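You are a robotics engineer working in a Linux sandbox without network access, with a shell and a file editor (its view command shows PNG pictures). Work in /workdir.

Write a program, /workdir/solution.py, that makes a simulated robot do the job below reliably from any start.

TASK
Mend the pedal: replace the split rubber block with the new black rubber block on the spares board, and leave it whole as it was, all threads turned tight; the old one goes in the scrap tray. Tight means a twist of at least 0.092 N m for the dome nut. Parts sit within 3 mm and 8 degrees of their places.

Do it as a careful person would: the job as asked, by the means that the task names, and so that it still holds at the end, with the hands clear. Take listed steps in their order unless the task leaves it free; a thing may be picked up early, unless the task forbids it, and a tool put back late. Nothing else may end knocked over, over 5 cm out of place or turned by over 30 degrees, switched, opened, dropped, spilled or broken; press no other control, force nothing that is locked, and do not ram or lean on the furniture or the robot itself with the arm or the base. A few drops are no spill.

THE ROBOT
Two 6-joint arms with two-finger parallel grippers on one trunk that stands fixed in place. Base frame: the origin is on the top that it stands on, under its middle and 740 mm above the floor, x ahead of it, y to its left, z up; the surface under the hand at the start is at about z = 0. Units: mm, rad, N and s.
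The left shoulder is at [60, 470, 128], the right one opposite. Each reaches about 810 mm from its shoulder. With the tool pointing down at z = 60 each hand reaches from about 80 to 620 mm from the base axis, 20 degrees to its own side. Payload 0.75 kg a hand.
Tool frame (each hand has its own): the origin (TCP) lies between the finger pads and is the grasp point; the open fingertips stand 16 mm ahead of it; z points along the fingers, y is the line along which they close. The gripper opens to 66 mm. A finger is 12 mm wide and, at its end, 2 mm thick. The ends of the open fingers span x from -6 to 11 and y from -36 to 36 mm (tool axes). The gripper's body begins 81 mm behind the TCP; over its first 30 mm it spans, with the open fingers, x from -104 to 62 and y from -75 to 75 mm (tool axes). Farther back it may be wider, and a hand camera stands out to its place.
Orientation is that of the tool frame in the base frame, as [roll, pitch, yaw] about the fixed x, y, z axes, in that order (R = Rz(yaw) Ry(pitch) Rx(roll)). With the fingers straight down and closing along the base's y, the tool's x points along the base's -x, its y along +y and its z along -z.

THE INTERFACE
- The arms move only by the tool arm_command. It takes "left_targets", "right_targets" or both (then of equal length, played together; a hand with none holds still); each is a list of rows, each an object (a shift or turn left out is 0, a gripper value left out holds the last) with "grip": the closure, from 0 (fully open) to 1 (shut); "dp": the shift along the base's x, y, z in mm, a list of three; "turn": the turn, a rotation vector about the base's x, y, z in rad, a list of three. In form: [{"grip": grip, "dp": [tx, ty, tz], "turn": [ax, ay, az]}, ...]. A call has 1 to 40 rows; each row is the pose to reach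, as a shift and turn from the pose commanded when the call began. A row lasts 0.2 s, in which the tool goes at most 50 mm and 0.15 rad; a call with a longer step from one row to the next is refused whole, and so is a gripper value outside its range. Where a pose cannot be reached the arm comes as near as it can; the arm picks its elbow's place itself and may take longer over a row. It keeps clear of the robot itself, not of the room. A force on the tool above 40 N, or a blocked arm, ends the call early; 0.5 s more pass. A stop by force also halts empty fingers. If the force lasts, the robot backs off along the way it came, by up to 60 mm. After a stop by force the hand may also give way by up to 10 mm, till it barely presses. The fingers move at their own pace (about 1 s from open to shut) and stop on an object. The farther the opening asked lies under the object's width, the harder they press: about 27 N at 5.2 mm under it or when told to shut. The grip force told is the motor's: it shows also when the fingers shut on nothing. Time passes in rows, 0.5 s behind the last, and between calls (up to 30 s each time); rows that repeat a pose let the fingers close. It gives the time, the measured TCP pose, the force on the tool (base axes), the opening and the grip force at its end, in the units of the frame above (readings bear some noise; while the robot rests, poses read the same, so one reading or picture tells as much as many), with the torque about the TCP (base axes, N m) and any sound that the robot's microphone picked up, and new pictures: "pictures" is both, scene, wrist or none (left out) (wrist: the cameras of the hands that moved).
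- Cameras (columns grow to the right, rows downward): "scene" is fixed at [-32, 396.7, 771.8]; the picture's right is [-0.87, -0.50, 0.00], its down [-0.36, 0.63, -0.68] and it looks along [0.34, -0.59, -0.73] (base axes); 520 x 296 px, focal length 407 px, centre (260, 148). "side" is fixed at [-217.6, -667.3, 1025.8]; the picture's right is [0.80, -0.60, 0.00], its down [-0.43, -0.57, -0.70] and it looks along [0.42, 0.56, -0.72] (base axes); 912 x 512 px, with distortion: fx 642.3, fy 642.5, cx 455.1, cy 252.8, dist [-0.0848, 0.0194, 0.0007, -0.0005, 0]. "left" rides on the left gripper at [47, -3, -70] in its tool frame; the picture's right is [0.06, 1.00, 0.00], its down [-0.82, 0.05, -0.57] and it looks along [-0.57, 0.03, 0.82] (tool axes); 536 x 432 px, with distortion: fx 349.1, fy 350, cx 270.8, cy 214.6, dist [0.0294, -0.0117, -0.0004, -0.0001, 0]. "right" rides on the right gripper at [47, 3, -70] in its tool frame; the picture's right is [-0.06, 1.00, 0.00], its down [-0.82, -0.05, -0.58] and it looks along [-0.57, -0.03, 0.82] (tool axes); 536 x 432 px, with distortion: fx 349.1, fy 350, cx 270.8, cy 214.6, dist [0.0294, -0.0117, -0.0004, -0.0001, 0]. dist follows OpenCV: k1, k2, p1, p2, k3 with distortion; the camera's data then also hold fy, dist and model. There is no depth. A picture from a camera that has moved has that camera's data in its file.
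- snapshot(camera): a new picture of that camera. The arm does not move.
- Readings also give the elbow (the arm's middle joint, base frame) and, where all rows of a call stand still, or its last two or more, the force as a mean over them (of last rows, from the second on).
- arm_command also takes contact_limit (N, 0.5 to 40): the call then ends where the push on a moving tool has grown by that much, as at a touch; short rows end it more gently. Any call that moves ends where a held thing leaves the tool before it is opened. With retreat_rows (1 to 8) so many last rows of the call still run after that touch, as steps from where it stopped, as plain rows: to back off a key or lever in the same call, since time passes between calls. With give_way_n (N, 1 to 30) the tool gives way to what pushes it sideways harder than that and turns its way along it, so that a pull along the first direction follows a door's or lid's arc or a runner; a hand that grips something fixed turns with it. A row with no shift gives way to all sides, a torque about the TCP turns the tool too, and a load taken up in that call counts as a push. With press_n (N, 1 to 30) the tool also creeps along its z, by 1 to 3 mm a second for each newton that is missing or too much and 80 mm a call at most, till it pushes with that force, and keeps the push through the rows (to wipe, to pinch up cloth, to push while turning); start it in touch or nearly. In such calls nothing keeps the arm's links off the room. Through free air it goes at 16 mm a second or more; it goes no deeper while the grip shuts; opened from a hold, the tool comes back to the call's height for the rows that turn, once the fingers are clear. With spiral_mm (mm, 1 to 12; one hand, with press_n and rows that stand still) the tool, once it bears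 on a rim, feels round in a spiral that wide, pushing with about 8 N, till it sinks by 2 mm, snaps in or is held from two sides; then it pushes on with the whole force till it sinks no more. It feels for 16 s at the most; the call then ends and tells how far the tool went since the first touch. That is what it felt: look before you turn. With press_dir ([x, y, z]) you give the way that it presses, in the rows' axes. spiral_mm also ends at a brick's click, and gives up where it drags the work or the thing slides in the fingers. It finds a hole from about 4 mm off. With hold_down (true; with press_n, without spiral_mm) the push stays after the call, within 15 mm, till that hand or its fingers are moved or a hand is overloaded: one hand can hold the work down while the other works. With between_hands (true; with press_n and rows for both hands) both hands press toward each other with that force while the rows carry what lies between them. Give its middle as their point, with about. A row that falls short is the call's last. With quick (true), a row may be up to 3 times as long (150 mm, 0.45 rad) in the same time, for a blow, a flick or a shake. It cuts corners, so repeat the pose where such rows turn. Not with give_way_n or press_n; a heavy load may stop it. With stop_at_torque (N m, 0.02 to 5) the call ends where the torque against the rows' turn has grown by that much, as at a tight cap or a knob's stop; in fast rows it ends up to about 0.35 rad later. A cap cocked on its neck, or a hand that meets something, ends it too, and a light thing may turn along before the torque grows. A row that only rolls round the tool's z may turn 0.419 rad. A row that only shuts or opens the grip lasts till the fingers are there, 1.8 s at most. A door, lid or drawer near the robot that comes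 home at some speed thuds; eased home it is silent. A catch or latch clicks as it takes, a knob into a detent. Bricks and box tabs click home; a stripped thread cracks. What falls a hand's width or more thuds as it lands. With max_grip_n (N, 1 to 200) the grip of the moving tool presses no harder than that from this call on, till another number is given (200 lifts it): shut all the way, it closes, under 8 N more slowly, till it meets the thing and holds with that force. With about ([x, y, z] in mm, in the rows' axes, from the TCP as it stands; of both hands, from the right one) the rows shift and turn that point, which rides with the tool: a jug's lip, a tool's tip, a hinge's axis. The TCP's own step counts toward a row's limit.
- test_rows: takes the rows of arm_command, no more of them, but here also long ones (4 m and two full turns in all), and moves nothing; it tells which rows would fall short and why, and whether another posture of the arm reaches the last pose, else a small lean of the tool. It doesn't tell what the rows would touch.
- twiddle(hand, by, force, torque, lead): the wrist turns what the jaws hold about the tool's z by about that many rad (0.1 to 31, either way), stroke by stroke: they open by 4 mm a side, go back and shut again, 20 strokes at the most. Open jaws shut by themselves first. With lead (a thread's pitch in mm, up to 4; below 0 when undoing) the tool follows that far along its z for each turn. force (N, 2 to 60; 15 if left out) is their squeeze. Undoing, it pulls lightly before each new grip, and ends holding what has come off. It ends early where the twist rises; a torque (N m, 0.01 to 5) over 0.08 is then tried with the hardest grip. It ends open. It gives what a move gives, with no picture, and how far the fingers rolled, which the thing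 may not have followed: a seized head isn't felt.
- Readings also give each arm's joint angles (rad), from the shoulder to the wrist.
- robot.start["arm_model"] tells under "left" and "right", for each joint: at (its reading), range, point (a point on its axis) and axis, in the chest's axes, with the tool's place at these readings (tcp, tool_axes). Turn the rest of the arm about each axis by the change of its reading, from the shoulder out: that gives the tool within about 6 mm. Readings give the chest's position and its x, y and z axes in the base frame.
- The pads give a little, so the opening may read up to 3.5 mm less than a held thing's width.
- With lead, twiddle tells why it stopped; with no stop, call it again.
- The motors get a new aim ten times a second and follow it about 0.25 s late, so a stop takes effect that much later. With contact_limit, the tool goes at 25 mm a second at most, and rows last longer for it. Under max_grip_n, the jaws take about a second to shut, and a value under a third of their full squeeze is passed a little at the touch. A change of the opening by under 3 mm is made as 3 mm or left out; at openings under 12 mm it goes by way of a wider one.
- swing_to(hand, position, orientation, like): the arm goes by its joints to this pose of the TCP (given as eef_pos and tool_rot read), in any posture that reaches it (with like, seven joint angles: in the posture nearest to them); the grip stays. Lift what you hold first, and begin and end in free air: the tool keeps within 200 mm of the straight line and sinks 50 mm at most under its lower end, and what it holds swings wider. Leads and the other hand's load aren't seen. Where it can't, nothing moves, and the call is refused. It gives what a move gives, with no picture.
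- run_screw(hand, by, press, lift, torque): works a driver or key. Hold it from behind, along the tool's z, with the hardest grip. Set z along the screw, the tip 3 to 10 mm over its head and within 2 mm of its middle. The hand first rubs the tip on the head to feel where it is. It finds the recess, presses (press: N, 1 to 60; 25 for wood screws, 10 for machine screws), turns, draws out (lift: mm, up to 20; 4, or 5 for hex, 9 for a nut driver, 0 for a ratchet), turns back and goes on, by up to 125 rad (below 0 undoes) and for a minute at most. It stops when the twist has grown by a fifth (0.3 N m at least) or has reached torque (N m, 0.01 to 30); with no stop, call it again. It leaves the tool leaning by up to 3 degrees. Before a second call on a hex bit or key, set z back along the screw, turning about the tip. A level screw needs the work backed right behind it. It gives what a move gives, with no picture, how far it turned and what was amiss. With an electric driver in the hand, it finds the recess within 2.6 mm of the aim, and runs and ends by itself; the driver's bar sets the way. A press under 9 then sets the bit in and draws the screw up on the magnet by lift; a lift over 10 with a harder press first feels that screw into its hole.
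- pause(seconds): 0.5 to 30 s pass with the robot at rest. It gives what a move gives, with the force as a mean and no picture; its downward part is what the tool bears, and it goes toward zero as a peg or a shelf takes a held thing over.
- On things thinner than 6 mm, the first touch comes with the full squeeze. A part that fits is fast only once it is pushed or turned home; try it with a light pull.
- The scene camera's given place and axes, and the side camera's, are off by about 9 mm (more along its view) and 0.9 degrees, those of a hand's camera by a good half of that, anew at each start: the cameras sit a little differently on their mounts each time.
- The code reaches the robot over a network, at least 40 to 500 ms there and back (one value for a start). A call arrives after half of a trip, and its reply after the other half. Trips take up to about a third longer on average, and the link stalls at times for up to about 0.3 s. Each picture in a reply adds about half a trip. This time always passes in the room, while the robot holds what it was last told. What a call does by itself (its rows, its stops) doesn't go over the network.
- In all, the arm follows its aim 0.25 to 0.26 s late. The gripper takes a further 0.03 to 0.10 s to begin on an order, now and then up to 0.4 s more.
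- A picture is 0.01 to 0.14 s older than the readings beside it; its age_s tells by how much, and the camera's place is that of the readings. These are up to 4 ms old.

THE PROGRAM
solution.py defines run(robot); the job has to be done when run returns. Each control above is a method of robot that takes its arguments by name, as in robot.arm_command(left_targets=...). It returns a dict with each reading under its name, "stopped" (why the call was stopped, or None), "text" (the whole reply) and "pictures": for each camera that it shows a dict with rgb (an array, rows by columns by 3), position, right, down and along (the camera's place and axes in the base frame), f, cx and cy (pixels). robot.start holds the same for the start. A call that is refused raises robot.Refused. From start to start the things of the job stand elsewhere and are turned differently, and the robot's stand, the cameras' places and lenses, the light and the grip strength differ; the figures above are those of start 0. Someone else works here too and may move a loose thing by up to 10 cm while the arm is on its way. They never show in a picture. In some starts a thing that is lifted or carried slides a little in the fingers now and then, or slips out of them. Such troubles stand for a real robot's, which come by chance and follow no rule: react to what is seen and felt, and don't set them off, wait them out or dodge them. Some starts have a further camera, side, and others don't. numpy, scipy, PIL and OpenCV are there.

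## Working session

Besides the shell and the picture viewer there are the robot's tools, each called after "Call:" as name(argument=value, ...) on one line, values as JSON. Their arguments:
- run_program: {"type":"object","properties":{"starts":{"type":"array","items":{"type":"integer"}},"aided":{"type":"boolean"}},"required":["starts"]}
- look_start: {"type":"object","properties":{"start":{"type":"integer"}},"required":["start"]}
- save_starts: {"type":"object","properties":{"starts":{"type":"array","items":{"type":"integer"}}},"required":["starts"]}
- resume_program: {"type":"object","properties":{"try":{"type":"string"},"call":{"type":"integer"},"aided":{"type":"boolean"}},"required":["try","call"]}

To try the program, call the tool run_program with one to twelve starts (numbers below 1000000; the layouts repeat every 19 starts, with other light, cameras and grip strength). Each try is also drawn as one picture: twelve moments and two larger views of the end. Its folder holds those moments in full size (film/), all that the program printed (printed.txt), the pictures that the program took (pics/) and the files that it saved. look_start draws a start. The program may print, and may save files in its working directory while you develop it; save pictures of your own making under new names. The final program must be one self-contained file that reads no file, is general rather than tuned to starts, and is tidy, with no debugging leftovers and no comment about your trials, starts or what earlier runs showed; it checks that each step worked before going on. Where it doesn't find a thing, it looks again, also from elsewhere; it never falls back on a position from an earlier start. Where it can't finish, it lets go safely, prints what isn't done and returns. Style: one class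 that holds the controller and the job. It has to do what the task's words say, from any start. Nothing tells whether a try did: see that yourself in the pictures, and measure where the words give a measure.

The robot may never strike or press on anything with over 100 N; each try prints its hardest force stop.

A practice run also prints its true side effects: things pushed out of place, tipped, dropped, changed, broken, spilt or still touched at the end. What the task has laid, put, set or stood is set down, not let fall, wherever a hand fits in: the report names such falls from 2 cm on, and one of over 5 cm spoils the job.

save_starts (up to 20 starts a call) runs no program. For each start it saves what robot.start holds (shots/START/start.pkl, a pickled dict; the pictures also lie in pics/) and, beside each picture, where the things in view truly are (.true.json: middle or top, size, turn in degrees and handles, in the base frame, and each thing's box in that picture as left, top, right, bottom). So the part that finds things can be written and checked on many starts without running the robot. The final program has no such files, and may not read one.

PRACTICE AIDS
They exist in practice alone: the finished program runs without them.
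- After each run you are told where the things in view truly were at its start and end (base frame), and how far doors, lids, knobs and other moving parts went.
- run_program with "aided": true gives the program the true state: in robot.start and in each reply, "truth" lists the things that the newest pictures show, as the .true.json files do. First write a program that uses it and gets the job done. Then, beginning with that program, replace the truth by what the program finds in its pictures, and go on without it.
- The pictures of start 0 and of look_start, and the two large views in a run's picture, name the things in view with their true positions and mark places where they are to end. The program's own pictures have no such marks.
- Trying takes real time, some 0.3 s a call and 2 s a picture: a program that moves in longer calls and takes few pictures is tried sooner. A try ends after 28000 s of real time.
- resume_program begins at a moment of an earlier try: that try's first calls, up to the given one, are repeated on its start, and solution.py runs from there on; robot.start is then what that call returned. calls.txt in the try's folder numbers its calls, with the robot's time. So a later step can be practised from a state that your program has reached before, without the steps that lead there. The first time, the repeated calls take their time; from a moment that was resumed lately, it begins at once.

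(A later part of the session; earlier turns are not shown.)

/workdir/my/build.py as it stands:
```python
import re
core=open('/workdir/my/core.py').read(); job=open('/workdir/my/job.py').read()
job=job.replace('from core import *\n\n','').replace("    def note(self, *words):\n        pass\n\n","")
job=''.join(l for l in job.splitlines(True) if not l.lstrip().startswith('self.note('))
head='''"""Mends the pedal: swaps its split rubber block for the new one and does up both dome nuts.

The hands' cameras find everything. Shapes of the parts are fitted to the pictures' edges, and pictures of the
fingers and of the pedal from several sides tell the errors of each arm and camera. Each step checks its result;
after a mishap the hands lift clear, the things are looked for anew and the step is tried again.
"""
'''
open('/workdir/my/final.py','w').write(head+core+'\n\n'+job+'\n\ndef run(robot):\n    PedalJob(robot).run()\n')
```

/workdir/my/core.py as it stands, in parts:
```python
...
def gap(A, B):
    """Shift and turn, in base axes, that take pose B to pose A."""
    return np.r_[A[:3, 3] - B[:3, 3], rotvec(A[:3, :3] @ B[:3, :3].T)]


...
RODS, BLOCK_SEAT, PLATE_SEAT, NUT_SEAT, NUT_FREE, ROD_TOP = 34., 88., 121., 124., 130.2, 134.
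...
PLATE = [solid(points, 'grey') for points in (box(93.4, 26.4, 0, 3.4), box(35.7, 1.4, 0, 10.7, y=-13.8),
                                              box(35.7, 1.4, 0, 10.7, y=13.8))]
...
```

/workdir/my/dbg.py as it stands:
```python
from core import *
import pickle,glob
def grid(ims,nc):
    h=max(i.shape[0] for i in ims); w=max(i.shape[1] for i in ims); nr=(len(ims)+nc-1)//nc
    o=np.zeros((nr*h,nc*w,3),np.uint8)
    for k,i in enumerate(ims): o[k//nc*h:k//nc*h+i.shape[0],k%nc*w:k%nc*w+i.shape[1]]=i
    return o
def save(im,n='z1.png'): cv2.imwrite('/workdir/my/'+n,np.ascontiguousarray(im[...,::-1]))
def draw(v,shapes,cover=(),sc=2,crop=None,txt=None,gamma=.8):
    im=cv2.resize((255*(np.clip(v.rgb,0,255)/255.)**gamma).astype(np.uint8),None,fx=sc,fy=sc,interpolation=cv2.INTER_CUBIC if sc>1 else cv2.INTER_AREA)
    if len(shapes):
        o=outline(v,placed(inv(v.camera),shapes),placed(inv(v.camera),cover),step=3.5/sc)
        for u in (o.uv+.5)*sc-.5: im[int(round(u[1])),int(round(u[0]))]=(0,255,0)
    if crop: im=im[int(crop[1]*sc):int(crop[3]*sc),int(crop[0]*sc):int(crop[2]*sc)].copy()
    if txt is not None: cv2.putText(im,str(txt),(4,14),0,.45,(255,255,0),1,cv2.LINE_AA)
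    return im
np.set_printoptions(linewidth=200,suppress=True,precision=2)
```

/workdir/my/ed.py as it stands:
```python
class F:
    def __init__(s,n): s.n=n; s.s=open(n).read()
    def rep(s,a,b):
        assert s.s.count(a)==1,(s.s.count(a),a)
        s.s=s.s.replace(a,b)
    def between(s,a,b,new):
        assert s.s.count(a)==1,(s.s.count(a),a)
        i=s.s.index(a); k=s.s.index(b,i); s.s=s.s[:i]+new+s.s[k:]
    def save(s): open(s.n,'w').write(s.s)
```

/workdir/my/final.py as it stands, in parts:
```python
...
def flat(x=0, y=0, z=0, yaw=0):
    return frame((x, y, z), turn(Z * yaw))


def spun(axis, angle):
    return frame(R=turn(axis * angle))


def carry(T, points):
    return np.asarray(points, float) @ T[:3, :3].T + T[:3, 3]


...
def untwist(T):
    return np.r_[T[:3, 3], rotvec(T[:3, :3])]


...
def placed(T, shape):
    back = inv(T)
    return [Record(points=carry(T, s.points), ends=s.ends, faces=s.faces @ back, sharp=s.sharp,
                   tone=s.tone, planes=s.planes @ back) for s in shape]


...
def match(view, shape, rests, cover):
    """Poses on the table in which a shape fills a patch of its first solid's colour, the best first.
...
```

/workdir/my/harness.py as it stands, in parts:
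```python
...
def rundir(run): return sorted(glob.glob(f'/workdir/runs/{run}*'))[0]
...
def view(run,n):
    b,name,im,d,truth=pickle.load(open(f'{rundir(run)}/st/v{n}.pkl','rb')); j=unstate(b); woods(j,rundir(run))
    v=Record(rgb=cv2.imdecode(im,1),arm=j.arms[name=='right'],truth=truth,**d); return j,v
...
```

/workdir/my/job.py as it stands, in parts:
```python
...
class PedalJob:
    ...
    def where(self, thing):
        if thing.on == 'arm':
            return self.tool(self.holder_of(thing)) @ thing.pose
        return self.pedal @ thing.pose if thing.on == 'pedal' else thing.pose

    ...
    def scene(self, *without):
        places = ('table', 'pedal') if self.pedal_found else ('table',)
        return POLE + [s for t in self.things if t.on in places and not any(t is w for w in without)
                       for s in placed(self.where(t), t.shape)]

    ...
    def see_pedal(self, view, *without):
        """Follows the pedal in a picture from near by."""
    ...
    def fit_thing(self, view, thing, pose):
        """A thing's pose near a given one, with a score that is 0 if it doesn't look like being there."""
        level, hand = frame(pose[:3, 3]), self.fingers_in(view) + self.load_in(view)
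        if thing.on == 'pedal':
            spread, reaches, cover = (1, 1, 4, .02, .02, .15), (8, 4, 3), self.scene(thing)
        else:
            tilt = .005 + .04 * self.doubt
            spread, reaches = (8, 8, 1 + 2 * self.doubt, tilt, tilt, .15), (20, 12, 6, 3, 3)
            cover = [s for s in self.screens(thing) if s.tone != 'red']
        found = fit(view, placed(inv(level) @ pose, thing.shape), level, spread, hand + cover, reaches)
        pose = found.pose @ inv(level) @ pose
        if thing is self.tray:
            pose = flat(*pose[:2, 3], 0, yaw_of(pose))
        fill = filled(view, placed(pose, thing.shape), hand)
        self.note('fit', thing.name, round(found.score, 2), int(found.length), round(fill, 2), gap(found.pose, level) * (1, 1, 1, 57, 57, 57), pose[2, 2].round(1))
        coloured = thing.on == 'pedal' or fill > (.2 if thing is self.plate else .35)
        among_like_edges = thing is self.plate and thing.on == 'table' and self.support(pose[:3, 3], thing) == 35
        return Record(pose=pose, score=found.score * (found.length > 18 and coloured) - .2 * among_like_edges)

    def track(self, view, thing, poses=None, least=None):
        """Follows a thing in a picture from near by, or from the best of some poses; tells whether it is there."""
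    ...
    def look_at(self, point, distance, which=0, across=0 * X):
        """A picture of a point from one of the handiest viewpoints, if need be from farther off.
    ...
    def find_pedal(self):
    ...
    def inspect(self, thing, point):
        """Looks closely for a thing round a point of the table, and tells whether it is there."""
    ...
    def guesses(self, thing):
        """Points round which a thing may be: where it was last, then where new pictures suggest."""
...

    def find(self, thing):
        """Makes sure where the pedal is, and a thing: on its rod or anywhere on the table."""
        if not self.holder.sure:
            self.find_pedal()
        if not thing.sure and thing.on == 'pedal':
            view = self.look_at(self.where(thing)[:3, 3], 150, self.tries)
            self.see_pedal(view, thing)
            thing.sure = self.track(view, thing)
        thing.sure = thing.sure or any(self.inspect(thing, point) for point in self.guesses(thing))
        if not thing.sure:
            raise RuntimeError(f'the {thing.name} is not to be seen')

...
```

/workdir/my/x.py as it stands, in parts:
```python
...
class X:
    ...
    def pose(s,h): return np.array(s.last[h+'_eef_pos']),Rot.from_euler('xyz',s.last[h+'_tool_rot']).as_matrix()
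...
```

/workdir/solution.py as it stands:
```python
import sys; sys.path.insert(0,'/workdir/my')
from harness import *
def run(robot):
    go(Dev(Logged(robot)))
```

```bash
cd /workdir; awk '/^STEP 5/,/^STEP 7/' runs/064_start6007/log.txt | cut -c1-210 | grep -v "^    go\|^#.*arm . r[0-9]*  t.*q6 [-0-9.]* $\|^#.*swi" | awk '!/fit end plate (0.[01]|-)/' | head -120
```

```text
STEP 5 take_off ['end plate'] after call 187 t 455.9
    grasp end plate left [ 0. -0.  0.] [ 0.   0.  19.2]
#190 snapshot {'camera': 'left'}
    pedal 0.66 390 [0.18 0.12 0.7  0.02 0.14 0.16]
#192 snapshot {'camera': 'left'}
    pedal 0.68 425 [ 0.21  0.06  0.24  0.05 -0.07 -0.09]
#198 snapshot {'camera': 'left'}
    pedal 0.65 479 [ 0.28  0.22 -0.7  -0.08  0.07  0.16]
#200 arm l r5  t 481.0 p [339.8, 19.2, 169.3] F [1.9, -2.7, 1.2] Tz 0.02 w 0.0 g 12.7 q6 -0.562 !! stopped in row 5 (left hand): the held thing left the tool; the commanded pose is now the measured one
    TROUBLE the left arm was stopped: stopped in row 5 (left hand): the held thing left the tool; the commanded pose is now the measured one
#201 pause {'seconds': 0.5}
#208 snapshot {'camera': 'left'}
#210 snapshot {'camera': 'left'}
    pedal 0.44 301 [-0.38 -0.93 -0.29 -0.14 -0.02 -0.32]
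    fit end plate 0.35 193 0.99 [ 1.21 -0.31 -2.4   0.17  0.36  1.63] 1.0
#212 snapshot {'camera': 'left'}
    match 0.9 0.43 [ 495.47 -359.81    0.  ] 1.0
    match 0.85 0.41 [ 493.65 -349.08   10.7 ] -1.0
    fit end plate 0.21 166 1.0 [-6.29 -6.4  -0.21 -0.02 -0.09 11.27] 1.0
    fit end plate 0.22 227 1.0 [-7.82 -6.72 -0.08 -0.01 -0.08 11.11] -1.0
    fit end plate 0.21 166 1.0 [-6.29 -6.41 -0.22  0.   -0.09 -0.11] 1.0
    fit end plate 0.22 227 1.0 [-7.83 -6.72 -0.08  0.01 -0.08 -0.25] -1.0
    fit end plate 0.21 166 1.0 [ -6.3   -6.4   -0.23   0.02  -0.09 -11.5 ] 1.0
    fit end plate 0.22 227 1.0 [ -7.84  -6.78  -0.07   0.02  -0.07 -11.59] -1.0
    fit end plate 0.3 20 1.0 [ 0.93 -6.29  0.01 -0.    0.    7.7 ] 1.0
    fit end plate 0.29 24 1.0 [-2.73 -6.34 -0.02 -0.    0.   10.23] -1.0
    fit end plate 0.36 19 1.0 [ 3.   -5.97  0.03 -0.   -0.   -0.52] 1.0
    fit end plate 0.29 24 1.0 [-2.05 -6.29 -0.02 -0.   -0.   -0.2 ] -1.0
    fit end plate 0.31 21 0.99 [ 6.73 -6.86  0.06  0.01  0.   -6.31] 1.0
    fit end plate 0.27 33 0.98 [ 2.06 -7.1   0.01  0.    0.   -5.41] -1.0
    fit end plate 0.21 166 1.0 [-6.24  1.54 -0.21 -0.02 -0.09 11.27] 1.0
    fit end plate 0.22 227 1.0 [-7.76  1.04 -0.1  -0.02 -0.07 11.04] -1.0
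    fit end plate 0.21 166 1.0 [-6.25  1.52 -0.21  0.   -0.09 -0.12] 1.0
    fit end plate 0.22 227 1.0 [-7.78  1.16 -0.07  0.   -0.08 -0.28] -1.0
    fit end plate 0.21 166 1.0 [ -6.25   1.52  -0.21   0.02  -0.09 -11.5 ] 1.0
    fit end plate 0.22 227 1.0 [ -7.79   1.15  -0.06   0.02  -0.07 -11.62] -1.0
    fit end plate 0.3 20 1.0 [ 1.7   1.83  0.01 -0.    0.    8.72] 1.0
    fit end plate 0.36 19 1.0 [ 3.02  2.01  0.04 -0.   -0.   -0.56] 1.0
    fit end plate 0.29 24 1.0 [-2.05  1.7  -0.02 -0.   -0.   -0.25] -1.0
    fit end plate 0.33 18 0.99 [ 6.15  0.79  0.07  0.01  0.   -7.47] 1.0
    fit end plate 0.26 32 0.98 [ 1.83  0.72  0.02  0.    0.   -5.83] -1.0
    fit end plate 0.21 166 1.0 [-6.19  9.47 -0.21 -0.02 -0.09 11.26] 1.0
    fit end plate 0.22 227 1.0 [-7.71  9.08 -0.1  -0.01 -0.08 11.05] -1.0
    fit end plate 0.21 166 1.0 [-6.2   9.45 -0.19  0.   -0.1  -0.13] 1.0
    fit end plate 0.22 227 1.0 [-7.74  9.19 -0.05  0.   -0.07 -0.31] -1.0
    fit end plate 0.21 166 1.0 [ -6.21   9.44  -0.18   0.02  -0.09 -11.51] 1.0
    fit end plate 0.22 227 1.0 [ -7.74   9.07  -0.09   0.02  -0.07 -11.62] -1.0
    fit end plate 0.22 224 1.0 [ -7.97 -10.78   0.02  -0.01  -0.04  11.27] -1.0
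    fit end plate 0.22 224 1.0 [ -7.96 -10.79   0.01   0.    -0.04  -0.09] -1.0
    fit end plate 0.22 223 1.0 [ -7.96 -10.81  -0.01   0.01  -0.04 -11.46] -1.0
    fit end plate 0.22 223 1.0 [-7.89 -2.82 -0.05 -0.01 -0.04 11.27] -1.0
    fit end plate 0.22 223 1.0 [-7.89 -2.84 -0.07  0.   -0.04 -0.1 ] -1.0
    fit end plate 0.22 223 1.0 [ -7.89  -2.85  -0.08   0.02  -0.04 -11.46] -1.0
    fit end plate 0.22 223 1.0 [-7.82  5.12 -0.13 -0.   -0.04 11.27] -1.0
    fit end plate 0.22 223 1.0 [-7.82  5.12 -0.14  0.01 -0.04 -0.1 ] -1.0
    fit end plate 0.22 223 1.0 [ -7.82   5.12  -0.13   0.02  -0.04 -11.46] -1.0
#215 snapshot {'camera': 'left'}
#217 snapshot {'camera': 'left'}
#219 snapshot {'camera': 'left'}
#221 snapshot {'camera': 'left'}
#225 snapshot {'camera': 'right'}
#227 snapshot {'camera': 'right'}
#229 snapshot {'camera': 'right'}
#231 snapshot {'camera': 'right'}
#233 snapshot {'camera': 'right'}
#236 snapshot {'camera': 'left'}
    TROUBLE the end plate is not to be seen
#237 pause {'seconds': 0.5}
#245 snapshot {'camera': 'left'}
#247 snapshot {'camera': 'left'}
    pedal 0.42 347 [ 0.86 -1.28 -0.54  0.1   0.16  0.09]
    fit end plate 0.28 239 0.93 [ 0.57 -0.88 -2.57  0.25 -0.3   0.01] 1.0
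#249 snapshot {'camera': 'left'}
    fit end plate 0.29 107 0.95 [-4.71  0.41 -0.82 -0.89  3.8  11.15] 1.0
    fit end plate 0.31 136 0.96 [-3.16  2.02 -0.4  -2.18  0.41 11.14] -1.0
    fit end plate 0.29 107 0.95 [-4.6   0.33 -0.51 -2.03  3.62 -0.04] 1.0
    fit end plate 0.33 125 0.98 [-3.19 -4.5   0.54  1.05  0.67 -0.34] -1.0
    fit end plate 0.26 88 0.98 [-3.45 -5.4   0.24  0.3  -0.25 -9.83] 1.0
    fit end plate 0.33 125 0.98 [ -3.26  -4.51   0.61   0.88   0.56 -11.45] -1.0
    fit end plate 0.3 109 0.97 [ 5.23  0.26 -0.02 -2.88 -4.91 11.1 ] 1.0
    fit end plate 0.4 139 0.97 [ 3.71  2.05  0.14 -2.21  0.47 10.92] -1.0
    fit end plate 0.29 111 0.97 [ 5.17  0.36 -0.04 -1.92 -5.3  -0.03] 1.0
    fit end plate 0.4 139 0.97 [ 3.69  2.09  0.17 -2.01  0.04 -0.39] -1.0
    fit end plate 0.32 104 0.97 [ 4.33  0.45 -0.15 -1.6  -2.51 -9.92] 1.0
    fit end plate 0.4 139 0.97 [  3.69   2.12   0.14  -1.75  -0.27 -11.71] -1.0
    fit end plate 0.3 92 0.97 [-4.59  2.42 -0.08  0.42  3.73 10.98] 1.0
    fit end plate 0.33 124 0.99 [-3.14  3.45  0.26  1.23  0.71 10.74] -1.0
    fit end plate 0.29 86 0.97 [-4.49  0.99  0.03 -0.35  3.7  -0.23] 1.0
    fit end plate 0.33 125 0.98 [-3.26  3.39  0.22  0.95  0.62 -0.29] -1.0
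    fit end plate 0.29 85 0.98 [ -4.31   0.89  -0.21  -0.88   2.78 -11.14] 1.0
    fit end plate 0.34 125 0.98 [ -3.33   3.38   0.26   0.69   0.58 -11.39] -1.0
    fit end plate 0.26 92 0.99 [ 4.22  2.29 -0.06  0.04 -1.15  9.66] 1.0
    fit end plate 0.42 127 1.0 [ 3.8   3.36 -0.23 -2.11  0.34 10.94] -1.0
    fit end plate 0.31 100 0.99 [ 5.23  1.72  0.44 -1.48 -4.41 -0.28] 1.0
    fit end plate 0.42 127 1.0 [ 3.78  3.39 -0.21 -1.94 -0.07 -0.39] -1.0
    fit end plate 0.32 102 0.97 [ 4.36  8.39 -0.25 -1.72 -2.5  -9.92] 1.0
    fit end plate 0.42 127 1.0 [  3.77   3.43  -0.18  -1.67  -0.41 -11.71] -1.0
    fit end plate 0.29 86 0.97 [-4.62  8.99 -0.3   0.39  3.78 10.97] 1.0
    fit end plate 0.33 125 0.99 [-3.2  11.35 -0.01  1.09  0.68 10.8 ] -1.0
    fit end plate 0.29 86 0.97 [-4.57  8.87 -0.17 -0.61  3.77 -0.25] 1.0
    fit end plate 0.33 124 0.98 [-3.31 11.3  -0.04  0.84  0.56 -0.28] -1.0
    fit end plate 0.29 85 0.98 [ -4.41   8.75  -0.29  -1.31   3.11 -11.22] 1.0
    fit end plate 0.34 125 0.98 [ -3.4   11.28  -0.03   0.68   0.47 -11.38] -1.0
    fit end plate 0.24 78 1.0 [ 4.66 -1.   -0.31 -0.39 -2.34  9.95] 1.0
    fit end plate 0.37 99 0.99 [ 3.59 -7.17  0.53  0.01  0.03 11.39] -1.0
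    fit end plate 0.31 89 0.99 [ 5.27 10.17  0.26 -0.77 -4.86 -0.18] 1.0
    fit end plate 0.37 99 0.99 [ 3.57 -7.12  0.62  0.14 -0.04  0.04] -1.0
    fit end plate 0.24 85 1.0 [  5.24  -1.36   0.43   1.01  -3.74 -11.33] 1.0
    fit end plate 0.37 99 0.99 [  3.56  -7.07   0.66   0.3    0.01 -11.3 ] -1.0
    fit end plate 0.2 77 0.97 [-4.78  1.49  0.01  0.52  2.72 10.91] 1.0
    fit end plate 0.3 93 0.98 [-3.08 -6.43  1.24 -0.69  0.09 11.61] -1.0
    fit end plate 0.2 75 0.97 [-4.77  0.08  0.05 -0.08  2.73 -0.37] 1.0
    fit end plate 0.3 93 0.98 [-3.1  -6.36  1.19 -0.87 -0.06  0.31] -1.0
    fit end plate 0.3 93 0.98 [ -3.12  -6.38   1.1   -0.99  -0.27 -11.  ] -1.0
    fit end plate 0.25 72 0.99 [ 3.96 -2.13  0.35 -0.26 -0.98  9.18] 1.0
    fit end plate 0.38 97 0.99 [ 3.63 -0.95  0.42 -0.6   0.16 11.2 ] -1.0
    fit end plate 0.26 75 1.0 [ 5.2  -2.15  0.21  0.14 -4.23 -0.19] 1.0
    fit end plate 0.38 97 0.99 [ 3.72 -0.85  0.08  0.13  0.06  0.02] -1.0
    fit end plate 0.25 79 1.0 [  5.17  -2.08   0.45   0.86  -3.93 -11.43] 1.0
    fit end plate 0.38 96 0.99 [  3.76  -0.62  -0.06   0.49   0.18 -11.25] -1.0
```

```bash
cd /workdir; awk '/^#198 /,/^#208 /' runs/064_start6007/log.txt | cut -c1-200; grep -n "STEP\|TROUBLE\|OFF\|    pedal" runs/064_start6007/log.txt | sed -n '/STEP 5/,$p' | cut -c1-150;  cd my; cat > a1.py <<'E'
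from harness import *
import re
ns=[198,208,210,212,245,247]
ims=[]
for n in ns:
    j,v=view('064_start6007',n)
    ims.append(draw(v,placed(j.where(j.plate),PLATE),sc=1,txt=n))
    print([ (u['name'],u['centre'],u.get('tilt'),u['yaw']) for u in v.truth or [] if 'plate' in u['name']])
save(grid(ims,3))
E
python a1.py
```

```text
#198 snapshot {'camera': 'left'}
    pedal 0.65 479 [ 0.28  0.22 -0.7  -0.08  0.07  0.16]
#199 arm l r1  t 478.4 p [341.2, 18.3, 139.8] F [3.0, -5.0, 1.4] Tz 0.01 w 28.1 g 22.7 q6 -0.562 
#200 arm l r5  t 481.0 p [339.8, 19.2, 169.3] F [1.9, -2.7, 1.2] Tz 0.02 w 0.0 g 12.7 q6 -0.562 !! stopped in row 5 (left hand): the held thing left the tool; the commanded pose is now the measured on
    TROUBLE the left arm was stopped: stopped in row 5 (left hand): the held thing left the tool; the commanded pose is now the measured one
#201 pause {'seconds': 0.5}
#202 arm l r1  t 484.0 p [339.7, 19.2, 169.1] F [0.1, -1.7, 1.4] Tz -0.01 w 21.8 g 0.0 q6 -0.562 
#203 arm l r9  t 486.7 p [342.1, 17.4, 227.4] F [1.0, -0.6, -1.3] Tz 0.04 w 21.8 g 0.1 q6 -0.562 
#204 swi l r0  t 487.8 p [342.2, 17.1, 224.7] F [-0.3, 0.9, -0.1] Tz 0.01 w 21.8 g 0.1 q6 -0.562 
#205 arm r r1  t 489.1 p [288.1, -395.3, 305.6] F [-0.6, -1.0, -1.2] Tz 0.05 w 28.5 g 0.0 q6 -0.042 
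#206 swi r r0  t 490.3 p [288.1, -395.3, 305.5] F [-0.5, -0.1, 0.4] Tz -0.03 w 28.5 g 0.1 q6 -0.042 
#207 arm l r10  t 494.2 p [304.0, 81.8, 234.7] F [2.2, -4.6, 1.8] Tz 0.0 w 65.9 g 0.1 q6 -0.035 
#208 snapshot {'camera': 'left'}
338:STEP 5 take_off ['end plate'] after call 187 t 455.9
344:    pedal 0.66 390 [0.18 0.12 0.7  0.02 0.14 0.16]
348:    pedal 0.68 425 [ 0.21  0.06  0.24  0.05 -0.07 -0.09]
360:    pedal 0.65 479 [ 0.28  0.22 -0.7  -0.08  0.07  0.16]
363:    TROUBLE the left arm was stopped: stopped in row 5 (left hand): the held thing left the tool; the commanded pose is now the measured one
374:    pedal 0.44 301 [-0.38 -0.93 -0.29 -0.14 -0.02 -0.32]
488:    TROUBLE the end plate is not to be seen
500:    pedal 0.42 347 [ 0.86 -1.28 -0.54  0.1   0.16  0.09]
621:STEP 6 scrap ['split block'] after call 274 t 658.7
635:    pedal 0.34 446 [ 0.13 -0.16 -0.11 -0.35 -0.13 -0.17]
643:    pedal 0.32 496 [-0.43 -0.17  0.07 -0.01 -0.17  0.05]
644:    TROUBLE the pedal is not where it was
667:    pedal 0.35 444 [-0.03  0.47 -1.34 -0.37  0.09 -0.08]
671:    pedal 0.33 492 [ 0.59  0.19  1.45  0.17 -0.24 -0.01]
672:    TROUBLE the pedal is not where it was
685:    pedal 0.39 360 [ 0.13 -0.43 -0.17  0.06 -0.02 -0.05]
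714:    TROUBLE the split block is not to be seen
726:    pedal 0.35 373 [ 1.81  0.18 -1.75  0.15  0.53  0.11]
760:    TROUBLE the split block is not to be seen
773:    pedal 0.36 430 [ 0.41 -0.83 -0.56  0.44 -0.15 -0.19]
803:    TROUBLE the split block is not to be seen
816:    pedal 0.38 364 [ 0.15 -0.55 -0.51  0.28 -0.1  -0.05]
852:    TROUBLE the split block is not to be seen
865:    pedal 0.47 346 [ 1.11 -0.16 -0.71 -0.18  0.36 -0.21]
879:    pedal 0.43 291 [0.03 0.5  1.21 0.23 0.05 0.14]
887:    pedal 0.37 338 [-1.22 -0.03  3.4  -0.46  0.2  -0.13]
897:    pedal 0.27 368 [ 0.31 -0.4  -0.8  -0.23 -0.3  -0.74]
898:    TROUBLE the pedal is not where it was
899:STEP 7 clear_off [] after call 496 t 1276.3
[]
[]
[]
[]
[]
[]
```

View /workdir/my/z1.png

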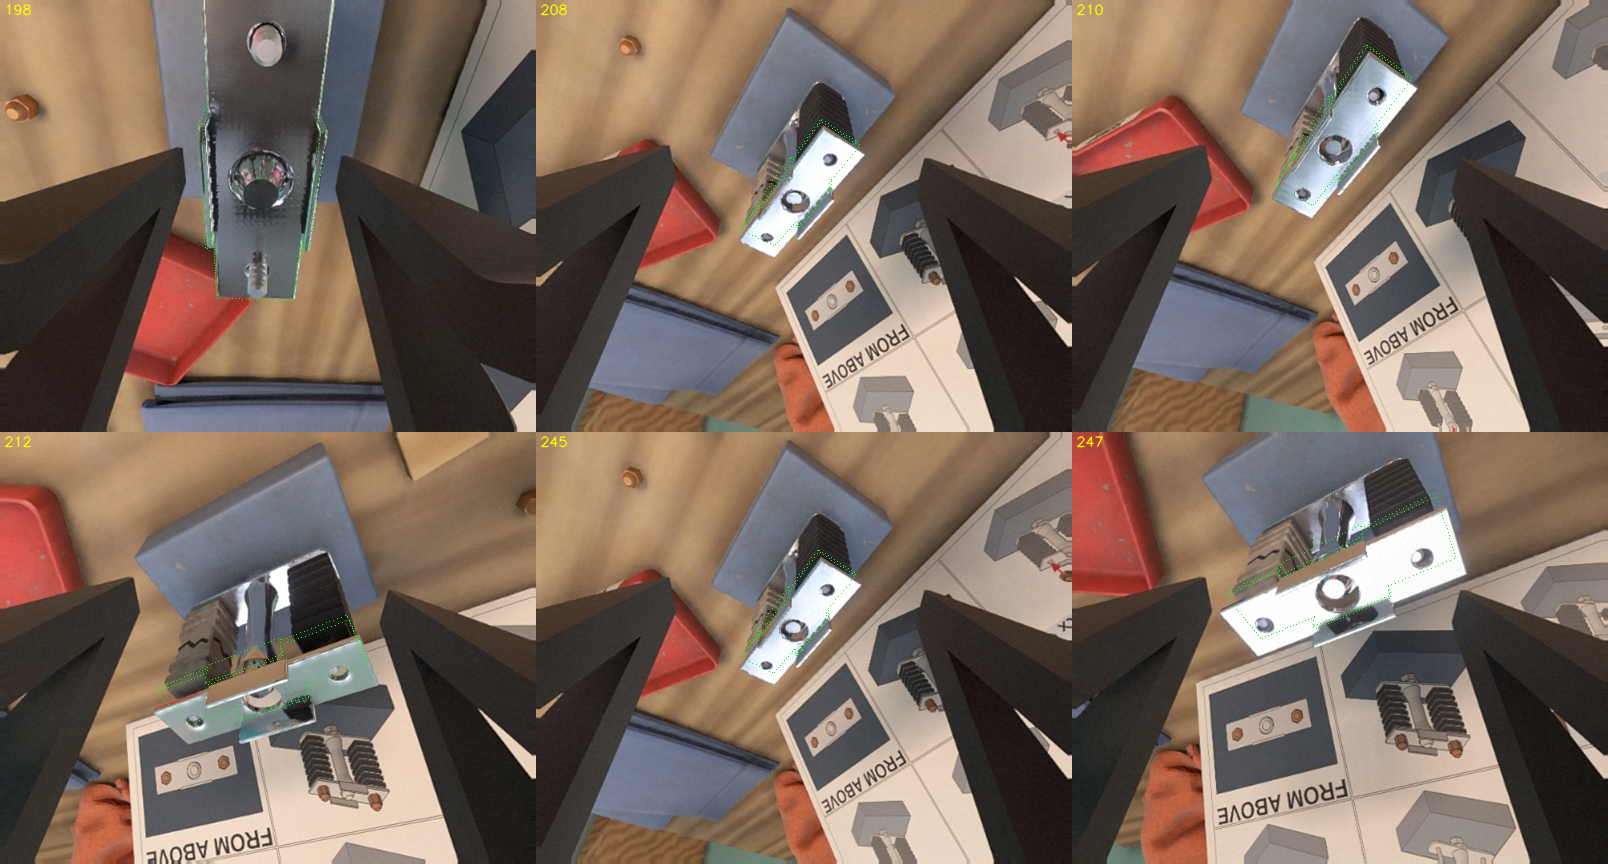

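```bash
cd /workdir; awk '/^#249 /,/^STEP 6/' runs/064_start6007/log.txt | awk '!/fit end plate/ || $4>0.43' | grep -v "^#.*arm" | cut -c1-120 | tail -22; cd my; cat > /tmp/e.py <<'E'
from ed import F
f=F('job.py')
f.rep('''        if thing.on == 'pedal':
            spread, reaches, cover = (1, 1, 4, .02, .02, .15), (8, 4, 3), self.scene(thing)
''','''        if thing.on == 'pedal' and thing is self.plate and pose[2, 3] > PLATE_SEAT + 5:
            spread, reaches, cover = (6, 6, 3, .1, .1, .15), (16, 8, 4, 3), []
        elif thing.on == 'pedal':
            spread, reaches, cover = (1, 1, 4, .02, .02, .15), (8, 4, 3), self.scene(thing)
''')
f.rep('''    def find(self, thing):
        """Makes sure where the pedal is, and a thing: on its rod or anywhere on the table."""
        if not self.holder.sure:
            self.find_pedal()
        if not thing.sure and thing.on == 'pedal':
            view = self.look_at(self.where(thing)[:3, 3], 150, self.tries)
            self.see_pedal(view, thing)
            thing.sure = self.track(view, thing)
        thing.sure = thing.sure or any(self.inspect(thing, point) for point in self.guesses(thing))
''','''    def inspect_pedal(self, thing):
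        """Tells whether a thing is on its rod. The plate may also have fallen onto the rods' ends."""
        near = thing is self.plate and norm(gap(self.where(thing), self.pedal)[:2]) < 70
        if thing.on != 'pedal' and not near:
            return False
        before, poses = (thing.on, thing.pose), [thing.pose if thing.on == 'pedal' else thing.seat]
        if thing is self.plate:
            poses += [flat(x, y, ROD_TOP - 25 * abs(tilt)) @ spun(Y, tilt)
                      for x in (-16, -8, 0, 8, 16) for y in (-6, 0, 6) for tilt in (-.2, 0, .2)]
        view = self.look_at(carry(self.pedal, poses[0][:3, 3]), 150, self.tries)
        self.see_pedal(view, thing)
        thing.on = 'pedal'
        found = self.track(view, thing, [self.pedal @ pose for pose in poses])
        if not found:
            thing.on, thing.pose = before
        return found

    def find(self, thing):
        """Makes sure where the pedal is, and a thing: on its rod or anywhere on the table."""
        if not self.holder.sure:
            self.find_pedal()
        thing.sure = (thing.sure or self.inspect_pedal(thing)
                      or any(self.inspect(thing, point) for point in self.guesses(thing)))
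''')
f.save()
E
PYTHONPATH=. python /tmp/e.py; cat > a1.py <<'E'
from harness import *
import re
def test(run,n,tag):
    j,v=view(run,n); j.robot.note=lambda *a:None
    t=j.plate; keep=t.on
    try: j.see_pedal(v,t)
    except RuntimeError as e: print(e)
    t.on='pedal'; t.pose=t.seat
    poses=[t.seat]+[flat(x, y, ROD_TOP - 25 * abs(tilt)) @ spun(Y, tilt) for x in (-16, -8, 0, 8, 16) for y in (-6, 0, 6) for tilt in (-.2, 0, .2)]
    t0=time.time(); fs=[j.fit_thing(v,t,j.pedal@p) for p in poses]
    b=max(fs[1:],key=lambda f:f.score)
    print(tag,run,n,keep,'dist',norm(v.camera[:3,3]-carry(j.pedal,Z*125)).round(),'seat %.2f'%fs[0].score,'perch %.2f'%b.score,untwist(inv(j.pedal)@b.pose)*(1,1,1,57,57,57),'%.1fs'%(time.time()-t0))
    return draw(v,placed(b.pose,PLATE),sc=1,txt=f'{run} {n} {b.score:.2f}')
ims=[test('064_start6007',n,'perched') for n in (208,210,212,245,247,249)]
def looks(run,a,b):
    on=False; o=[]
    for l in open(rundir(run)+'/log.txt'):
        if l.startswith('STEP'): on=a<=int(l.split()[1])<=b
        m=re.match(r'#(\d+) snapshot',l)
        if m and on: o.append(int(m[1]))
    return o
for r in range(6002,6013):
    if r==6007: continue
    run=f'064_start{r}'
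    test(run,looks(run,5,5)[0],'seated'); test(run,looks(run,6,6)[0],'absent'); test(run,looks(run,7,7)[-1],'absent')
save(grid(ims,3))
E
python a1.py
```

```text
#249 snapshot {'camera': 'left'}
#252 snapshot {'camera': 'left'}
#254 snapshot {'camera': 'left'}
#256 snapshot {'camera': 'left'}
#258 snapshot {'camera': 'left'}
#262 snapshot {'camera': 'right'}
#264 snapshot {'camera': 'right'}
#266 snapshot {'camera': 'right'}
#268 snapshot {'camera': 'right'}
#270 snapshot {'camera': 'right'}
    match 0.78 0.32 [ 503.33 -196.79    0.  ] 1.0
    match 0.73 0.3 [ 492.33 -197.8    10.7 ] -1.0
#272 snapshot {'camera': 'right'}
    match 0.74 0.73 [ 480.95 -339.92   10.7 ] -1.0
    match 0.74 0.77 [ 481.28 -339.6     0.  ] 1.0
    match 0.63 0.35 [ 519.13 -198.78   10.7 ] -1.0
    fit end plate 0.44 114 0.93 [-6.25 -3.05 -1.22  0.17  0.75 -1.18] -1.0
#274 snapshot {'camera': 'right'}
    fit end plate 0.5 159 0.8 [-5.12  0.38 -3.02  1.32  0.93  1.5 ] -1.0
STEP 6 scrap ['split block'] after call 274 t 658.7
perched 064_start6007 208 pedal dist 216.0 seat 0.35 perch 0.74 [ -2.61  -0.24 134.71   0.58  -0.11  -0.43] 1.2s
perched 064_start6007 210 pedal dist 190.0 seat 0.36 perch 0.71 [ -1.94   0.2  134.39   0.63   1.02   0.08] 1.2s
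perched 064_start6007 212 pedal dist 159.0 seat 0.25 perch 0.70 [ -2.46  -1.48 134.76  -0.97   0.2    0.11] 1.3s
perched 064_start6007 245 pedal dist 223.0 seat 0.32 perch 0.74 [ -2.14  -0.12 134.72   0.8   -0.18  -0.49] 1.1s
perched 064_start6007 247 pedal dist 148.0 seat 0.27 perch 0.72 [ -1.97  -0.47 134.28   0.51   0.08  -0.31] 1.3s
perched 064_start6007 249 pedal dist 157.0 seat 0.39 perch 0.68 [ -1.2   -0.27 132.97   0.66  -0.23  -0.11] 1.2s
seated 064_start6002 192 pedal dist 143.0 seat 0.65 perch 0.66 [  3.1   -0.64 120.54  -3.46   4.36  -0.02] 1.3s
absent 064_start6002 218 table dist 115.0 seat 0.15 perch 0.44 [ -9.52  -4.86 143.17  -2.37 -10.5    0.22] 1.2s
absent 064_start6002 279 table dist 101.0 seat 0.19 perch 0.29 [  5.67  -5.01 127.64   3.89  -7.41  -3.49] 1.4s
seated 064_start6003 194 pedal dist 127.0 seat 0.56 perch 0.58 [  1.68  -0.7  120.46  -3.75   2.13  -0.51] 1.3s
absent 064_start6003 221 table dist 118.0 seat 0.12 perch 0.34 [-16.76  -8.66 142.67  -1.88 -15.5    3.37] 1.3s
absent 064_start6003 278 table dist 78.0 seat 0.27 perch 0.34 [-22.07  -2.82 123.22   3.25  -0.98  -0.1 ] 1.5s
seated 064_start6004 191 pedal dist 137.0 seat 0.63 perch 0.67 [  1.37  -1.01 120.07  -4.07   1.38  -0.56] 1.2s
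absent 064_start6004 218 table dist 111.0 seat 0.08 perch 0.38 [-17.27   8.49 138.8    1.16 -15.91  -4.1 ] 1.1s
absent 064_start6004 277 table dist 77.0 seat 0.05 perch 0.31 [-13.62   4.44 128.64 -13.91  -0.8   -1.69] 1.3s
seated 064_start6005 184 pedal dist 137.0 seat 0.63 perch 0.63 [ -1.36   0.39 119.57   1.46  -6.16   0.18] 1.1s
absent 064_start6005 212 table dist 137.0 seat 0.24 perch 0.31 [ -5.11   3.57 128.91  -1.7  -20.46   1.94] 1.3s
absent 064_start6005 263 table dist 80.0 seat 0.13 perch 0.33 [-12.85   3.39 132.5   -0.61  -1.41  -0.05] 1.4s
seated 064_start6006 201 pedal dist 138.0 seat 0.61 perch 0.62 [  1.12   0.88 118.8    1.88   6.08   0.06] 1.2s
absent 064_start6006 226 table dist 130.0 seat 0.23 perch 0.28 [  6.01  -6.64 128.09   1.96  -9.01  -6.78] 1.3s
absent 064_start6006 305 table dist 99.0 seat 0.38 perch 0.51 [ -2.11  -2.11 122.56   7.98  22.66   1.76] 1.4s
seated 064_start6008 185 pedal dist 137.0 seat 0.64 perch 0.66 [  2.62   0.39 121.3   -4.49   4.39  -0.19] 1.5s
absent 064_start6008 213 table dist 137.0 seat 0.09 perch 0.31 [ 15.49  -6.22 134.01   1.89  -5.64  -5.29] 1.5s
absent 064_start6008 265 table dist 77.0 seat 0.05 perch 0.31 [-13.74   3.55 131.72  15.22  -5.2    0.2 ] 1.7s
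seated 064_start6009 187 pedal dist 142.0 seat 0.57 perch 0.61 [  0.52   0.66 120.81  -2.26   0.06  -1.14] 1.5s
absent 064_start6009 215 table dist 123.0 seat 0.20 perch 0.31 [ 12.38  -2.59 135.96   0.48  -8.44  -1.45] 1.3s
absent 064_start6009 270 table dist 93.0 seat 0.24 perch 0.47 [-15.53   2.42 131.21  -2.49 -15.06  -1.23] 1.5s
seated 064_start6010 182 pedal dist 138.0 seat 0.68 perch 0.66 [ -1.05  -1.07 119.28  -2.53  -6.24   0.11] 1.4s
absent 064_start6010 209 table dist 130.0 seat 0.12 perch 0.33 [ -5.79   3.82 128.63  -1.89 -20.87   1.73] 1.5s
absent 064_start6010 262 table dist 82.0 seat 0.23 perch 0.40 [ -4.89   2.92 132.85  -6.21   5.25  -0.44] 1.4s
seated 064_start6011 184 pedal dist 146.0 seat 0.56 perch 0.55 [  1.33   0.08 120.48  -0.87   0.4   -0.13] 1.4s
absent 064_start6011 210 table dist 113.0 seat 0.07 perch 0.22 [-17.64   9.44 130.57  10.65  -3.6    0.45] 1.5s
absent 064_start6011 271 table dist 94.0 seat 0.15 perch 0.36 [-13.28   3.77 129.67  -3.4   -9.82  -2.45] 1.5s
seated 064_start6012 200 pedal dist 139.0 seat 0.67 perch 0.66 [  1.3   -0.05 122.1   -1.96   3.2   -0.23] 1.5s
absent 064_start6012 228 table dist 118.0 seat 0.24 perch 0.37 [-14.97  -4.86 140.81  -7.38 -13.36   0.39] 1.5s
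absent 064_start6012 288 table dist 99.0 seat 0.10 perch 0.27 [ 11.73  -5.28 127.12   2.19   8.16  -3.96] 1.6s
```

```bash
cd /workdir/my; cat > /tmp/e.py <<'E'
from ed import F
f=F('job.py')
f.rep('''        if thing.on == 'pedal' and thing is self.plate and pose[2, 3] > PLATE_SEAT + 5:
''','''        perched = thing.on == 'pedal' and thing is self.plate and pose[2, 3] > PLATE_SEAT + 5
        if perched:
''')
f.rep('''        return Record(pose=pose, score=found.score * (found.length > 18 and coloured) - .2 * among_like_edges)
''','''        score = found.score * (found.length > 18 and coloured)
        return Record(pose=pose, score=score - .2 * among_like_edges - .1 * perched)
''')
f.save()
E
PYTHONPATH=. python /tmp/e.py; cd ..; for f in runs/*/log.txt; do if grep -q "left the tool\|slipped out" $f && ! grep -q "DROP" $f; then echo "== $f"; grep -n "STEP\|left the tool\|slipped out" $f | grep -B1 "left the tool\|slipped" | grep -v "TROUBLE the.*stopped\|^--" | cut -c1-150; fi; done | head -90; grep -l "left the tool\|slipped" runs/*/printed.txt
```

```text
== runs/008_start4/log.txt
236:#166 arm l r14  t 301.5 p [238.8, 78.2, 150.2] F [-0.1, 1.2, -0.2] Tz -0.02 w 0.0 g 24.9 q6 0.15 stopped in row 6 (left hand): the held thing left
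== runs/011_start4/log.txt
76:#106 arm l r2  t 210.4 p [239.5, 67.7, 175.8] F [0.4, -0.2, -2.4] Tz 0.02 w 0.0 g 25.2 q6 2.841 stopped in row 2 (left hand): the held thing left t
== runs/017_start4/log.txt
69:#435 arm r r5  t 756.5 p [232.5, 1.9, 144.8] F [-0.6, -0.7, 6.2] Tz 0.0 w 0.0 g 25.1 q6 0.23 stopped in row 5 (right hand): the held thing left the
== runs/023_start2/log.txt
184:STEP 4 take_off ['second dome nut'] after call 121 t 296.6
281:#184 arm r r15  t 419.0 p [345.4, 11.5, 147.3] F [0.4, 1.8, 0.1] Tz 0.01 w 0.0 g 24.6 q6 0.55 !! stopped in row 7 (right hand): the held thing lef
691:STEP 8 put_on ['end plate'] after call 434 t 886.5
712:#446 arm r r24  t 906.7 p [98.3, -137.7, 117.9] F [-0.3, -0.4, -2.3] Tz -0.01 w 0.0 g 25.4 q6 -0.086 !! stopped in row 5 (right hand): the held th
== runs/028_start36/log.txt
414:STEP 7 put_on ['new block'] after call 227 t 451.6
438:#241 arm l r20  t 473.3 p [292.1, 127.2, 231.1] F [-0.6, 0.2, 0.2] Tz 0.0 w 0.0 g 25.0 q6 -0.812 !! heard: thud / stopped in row 10 (left hand): t
== runs/028_start44/log.txt
733:STEP 10 fasten ['first dome nut'] after call 406 t 743.9
941:#535 arm r r7  t 980.6 p [222.3, -32.9, 172.3] F [-0.9, -2.3, -2.1] Tz 0.01 w 0.0 g 20.6 q6 -2.862 !! stopped in row 4 (right hand): the held thin
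1102:#645 arm r r8  t 1187.2 p [222.1, -31.5, 170.2] F [-0.3, -0.8, -2.9] Tz 0.02 w 0.0 g 20.2 q6 -2.85 !! stopped in row 6 (right hand): the held thi
== runs/039_start200/log.txt
340:STEP 5 take_off ['end plate'] after call 187 t 441.7
366:#202 arm l r28  t 474.2 p [231.2, -19.2, 246.8] F [-0.3, -0.9, 0.6] Tz -0.02 w 0.0 g 20.6 q6 -0.037 !! heard: thud / stopped in row 12 (left hand)
== runs/039_start206/log.txt
761:STEP 10 fasten ['first dome nut'] after call 409 t 792.8
879:#453 arm l r34  t 884.5 p [274.2, 404.9, 306.3] F [-0.3, -0.5, -1.4] Tz 0.01 w 0.0 g 26.1 q6 -1.742 !! heard: thud / stopped in row 11 (left hand)
== runs/051_start4009/log.txt
505:STEP 8 put_on ['end plate'] after call 264 t 525.0
532:#279 arm l r17  t 542.2 p [212.9, -18.3, 37.0] F [-0.7, 1.4, -2.2] Tz 0.01 w 0.0 g 22.3 q6 -0.361 !! stopped in row 1 (left hand): the held thing 
== runs/054_start4008/log.txt
521:STEP 8 put_on ['end plate'] after call 282 t 540.7
608:    TROUBLE the end plate has slipped out
== runs/054_start4009/log.txt
337:STEP 5 take_off ['end plate'] after call 185 t 410.9
358:#197 arm l r23  t 431.7 p [233.7, -29.2, 190.1] F [-0.5, 2.9, -0.4] Tz -0.04 w 0.0 g 17.2 q6 -0.895 !! stopped in row 12 (left hand): the held thi
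== runs/064_start6001/log.txt
349:STEP 5 take_off ['end plate'] after call 201 t 463.7
374:#215 arm l r21  t 485.9 p [209.5, 96.3, 191.9] F [-0.1, 0.0, -1.4] Tz -0.01 w 0.0 g 14.9 q6 -0.784 !! stopped in row 7 (left hand): the held thing
== runs/064_start6007/log.txt
338:STEP 5 take_off ['end plate'] after call 187 t 455.9
362:#200 arm l r5  t 481.0 p [339.8, 19.2, 169.3] F [1.9, -2.7, 1.2] Tz 0.02 w 0.0 g 12.7 q6 -0.562 !! stopped in row 5 (left hand): the held thing le
runs/008_start4/printed.txt
runs/011_start4/printed.txt
runs/017_start4/printed.txt
runs/023_start2/printed.txt
runs/028_start36/printed.txt
runs/028_start44/printed.txt
runs/032_start8/printed.txt
runs/033_start100/printed.txt
runs/033_start104/printed.txt
runs/033_start107/printed.txt
runs/039_start200/printed.txt
runs/039_start206/printed.txt
runs/040_start206/printed.txt
runs/049_start318/printed.txt
runs/050_start4001/printed.txt
runs/050_start4006/printed.txt
runs/051_start4009/printed.txt
runs/054_start4008/printed.txt
runs/054_start4009/printed.txt
runs/064_start6001/printed.txt
runs/064_start6007/printed.txt
```

```bash
cd /workdir/my; python build.py; awk 'length>120' final.py; python lint.py; cp final.py ../solution.py; wc final.py; ls
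```

```text
unused method __init__
table_plan unused {'count'}
fingers_in unused {'self'}
swing unused {'self'}
reach unused {'self'}
allowed unused {'self'}
roll unused {'self'}
home unused {'self'}
load_in unused {'self'}
lift_for unused {'self'}
 1750 11109 89819 final.py
__pycache__
a1.py
a2.py
arm.py
build.py
bundle.py
cal.pkl
core.py
dbg.py
dev_stub.py
e1.py
e2.py
e3.py
e4.py
e5.py
e6.py
e7.py
e8.py
ed.py
final.py
geo.py
harness.py
job.py
kin.py
l.sh
lint.py
m.sh
mont.py
mount.pkl
old
plan.py
pv.py
t1.py
t10.py
t11.py
t12.py
t13.py
t14.py
t15.py
t16.py
t17.py
t18.py
t19.py
t2.py
t20.py
t21.py
t22.py
t23.py
t24.py
t25.py
t26.py
t27.py
t28.py
t29.py
t3.py
t30.py
t31.py
t32.py
t33.py
t34.py
t35.py
t36.py
t37.py
t38.py
t39.py
t4.py
t40.py
t41.py
t42.py
t43.py
t44.py
t45.py
t46.py
t47.py
t48.py
t49.py
t5.py
t50.py
t51.py
t52.py
t53.py
t54.py
t55.py
t56.py
t6.py
t7.py
t8.py
t9.py
v.py
vis.py
x.py
x2.py
x3.py
z1.png
z2.png
```

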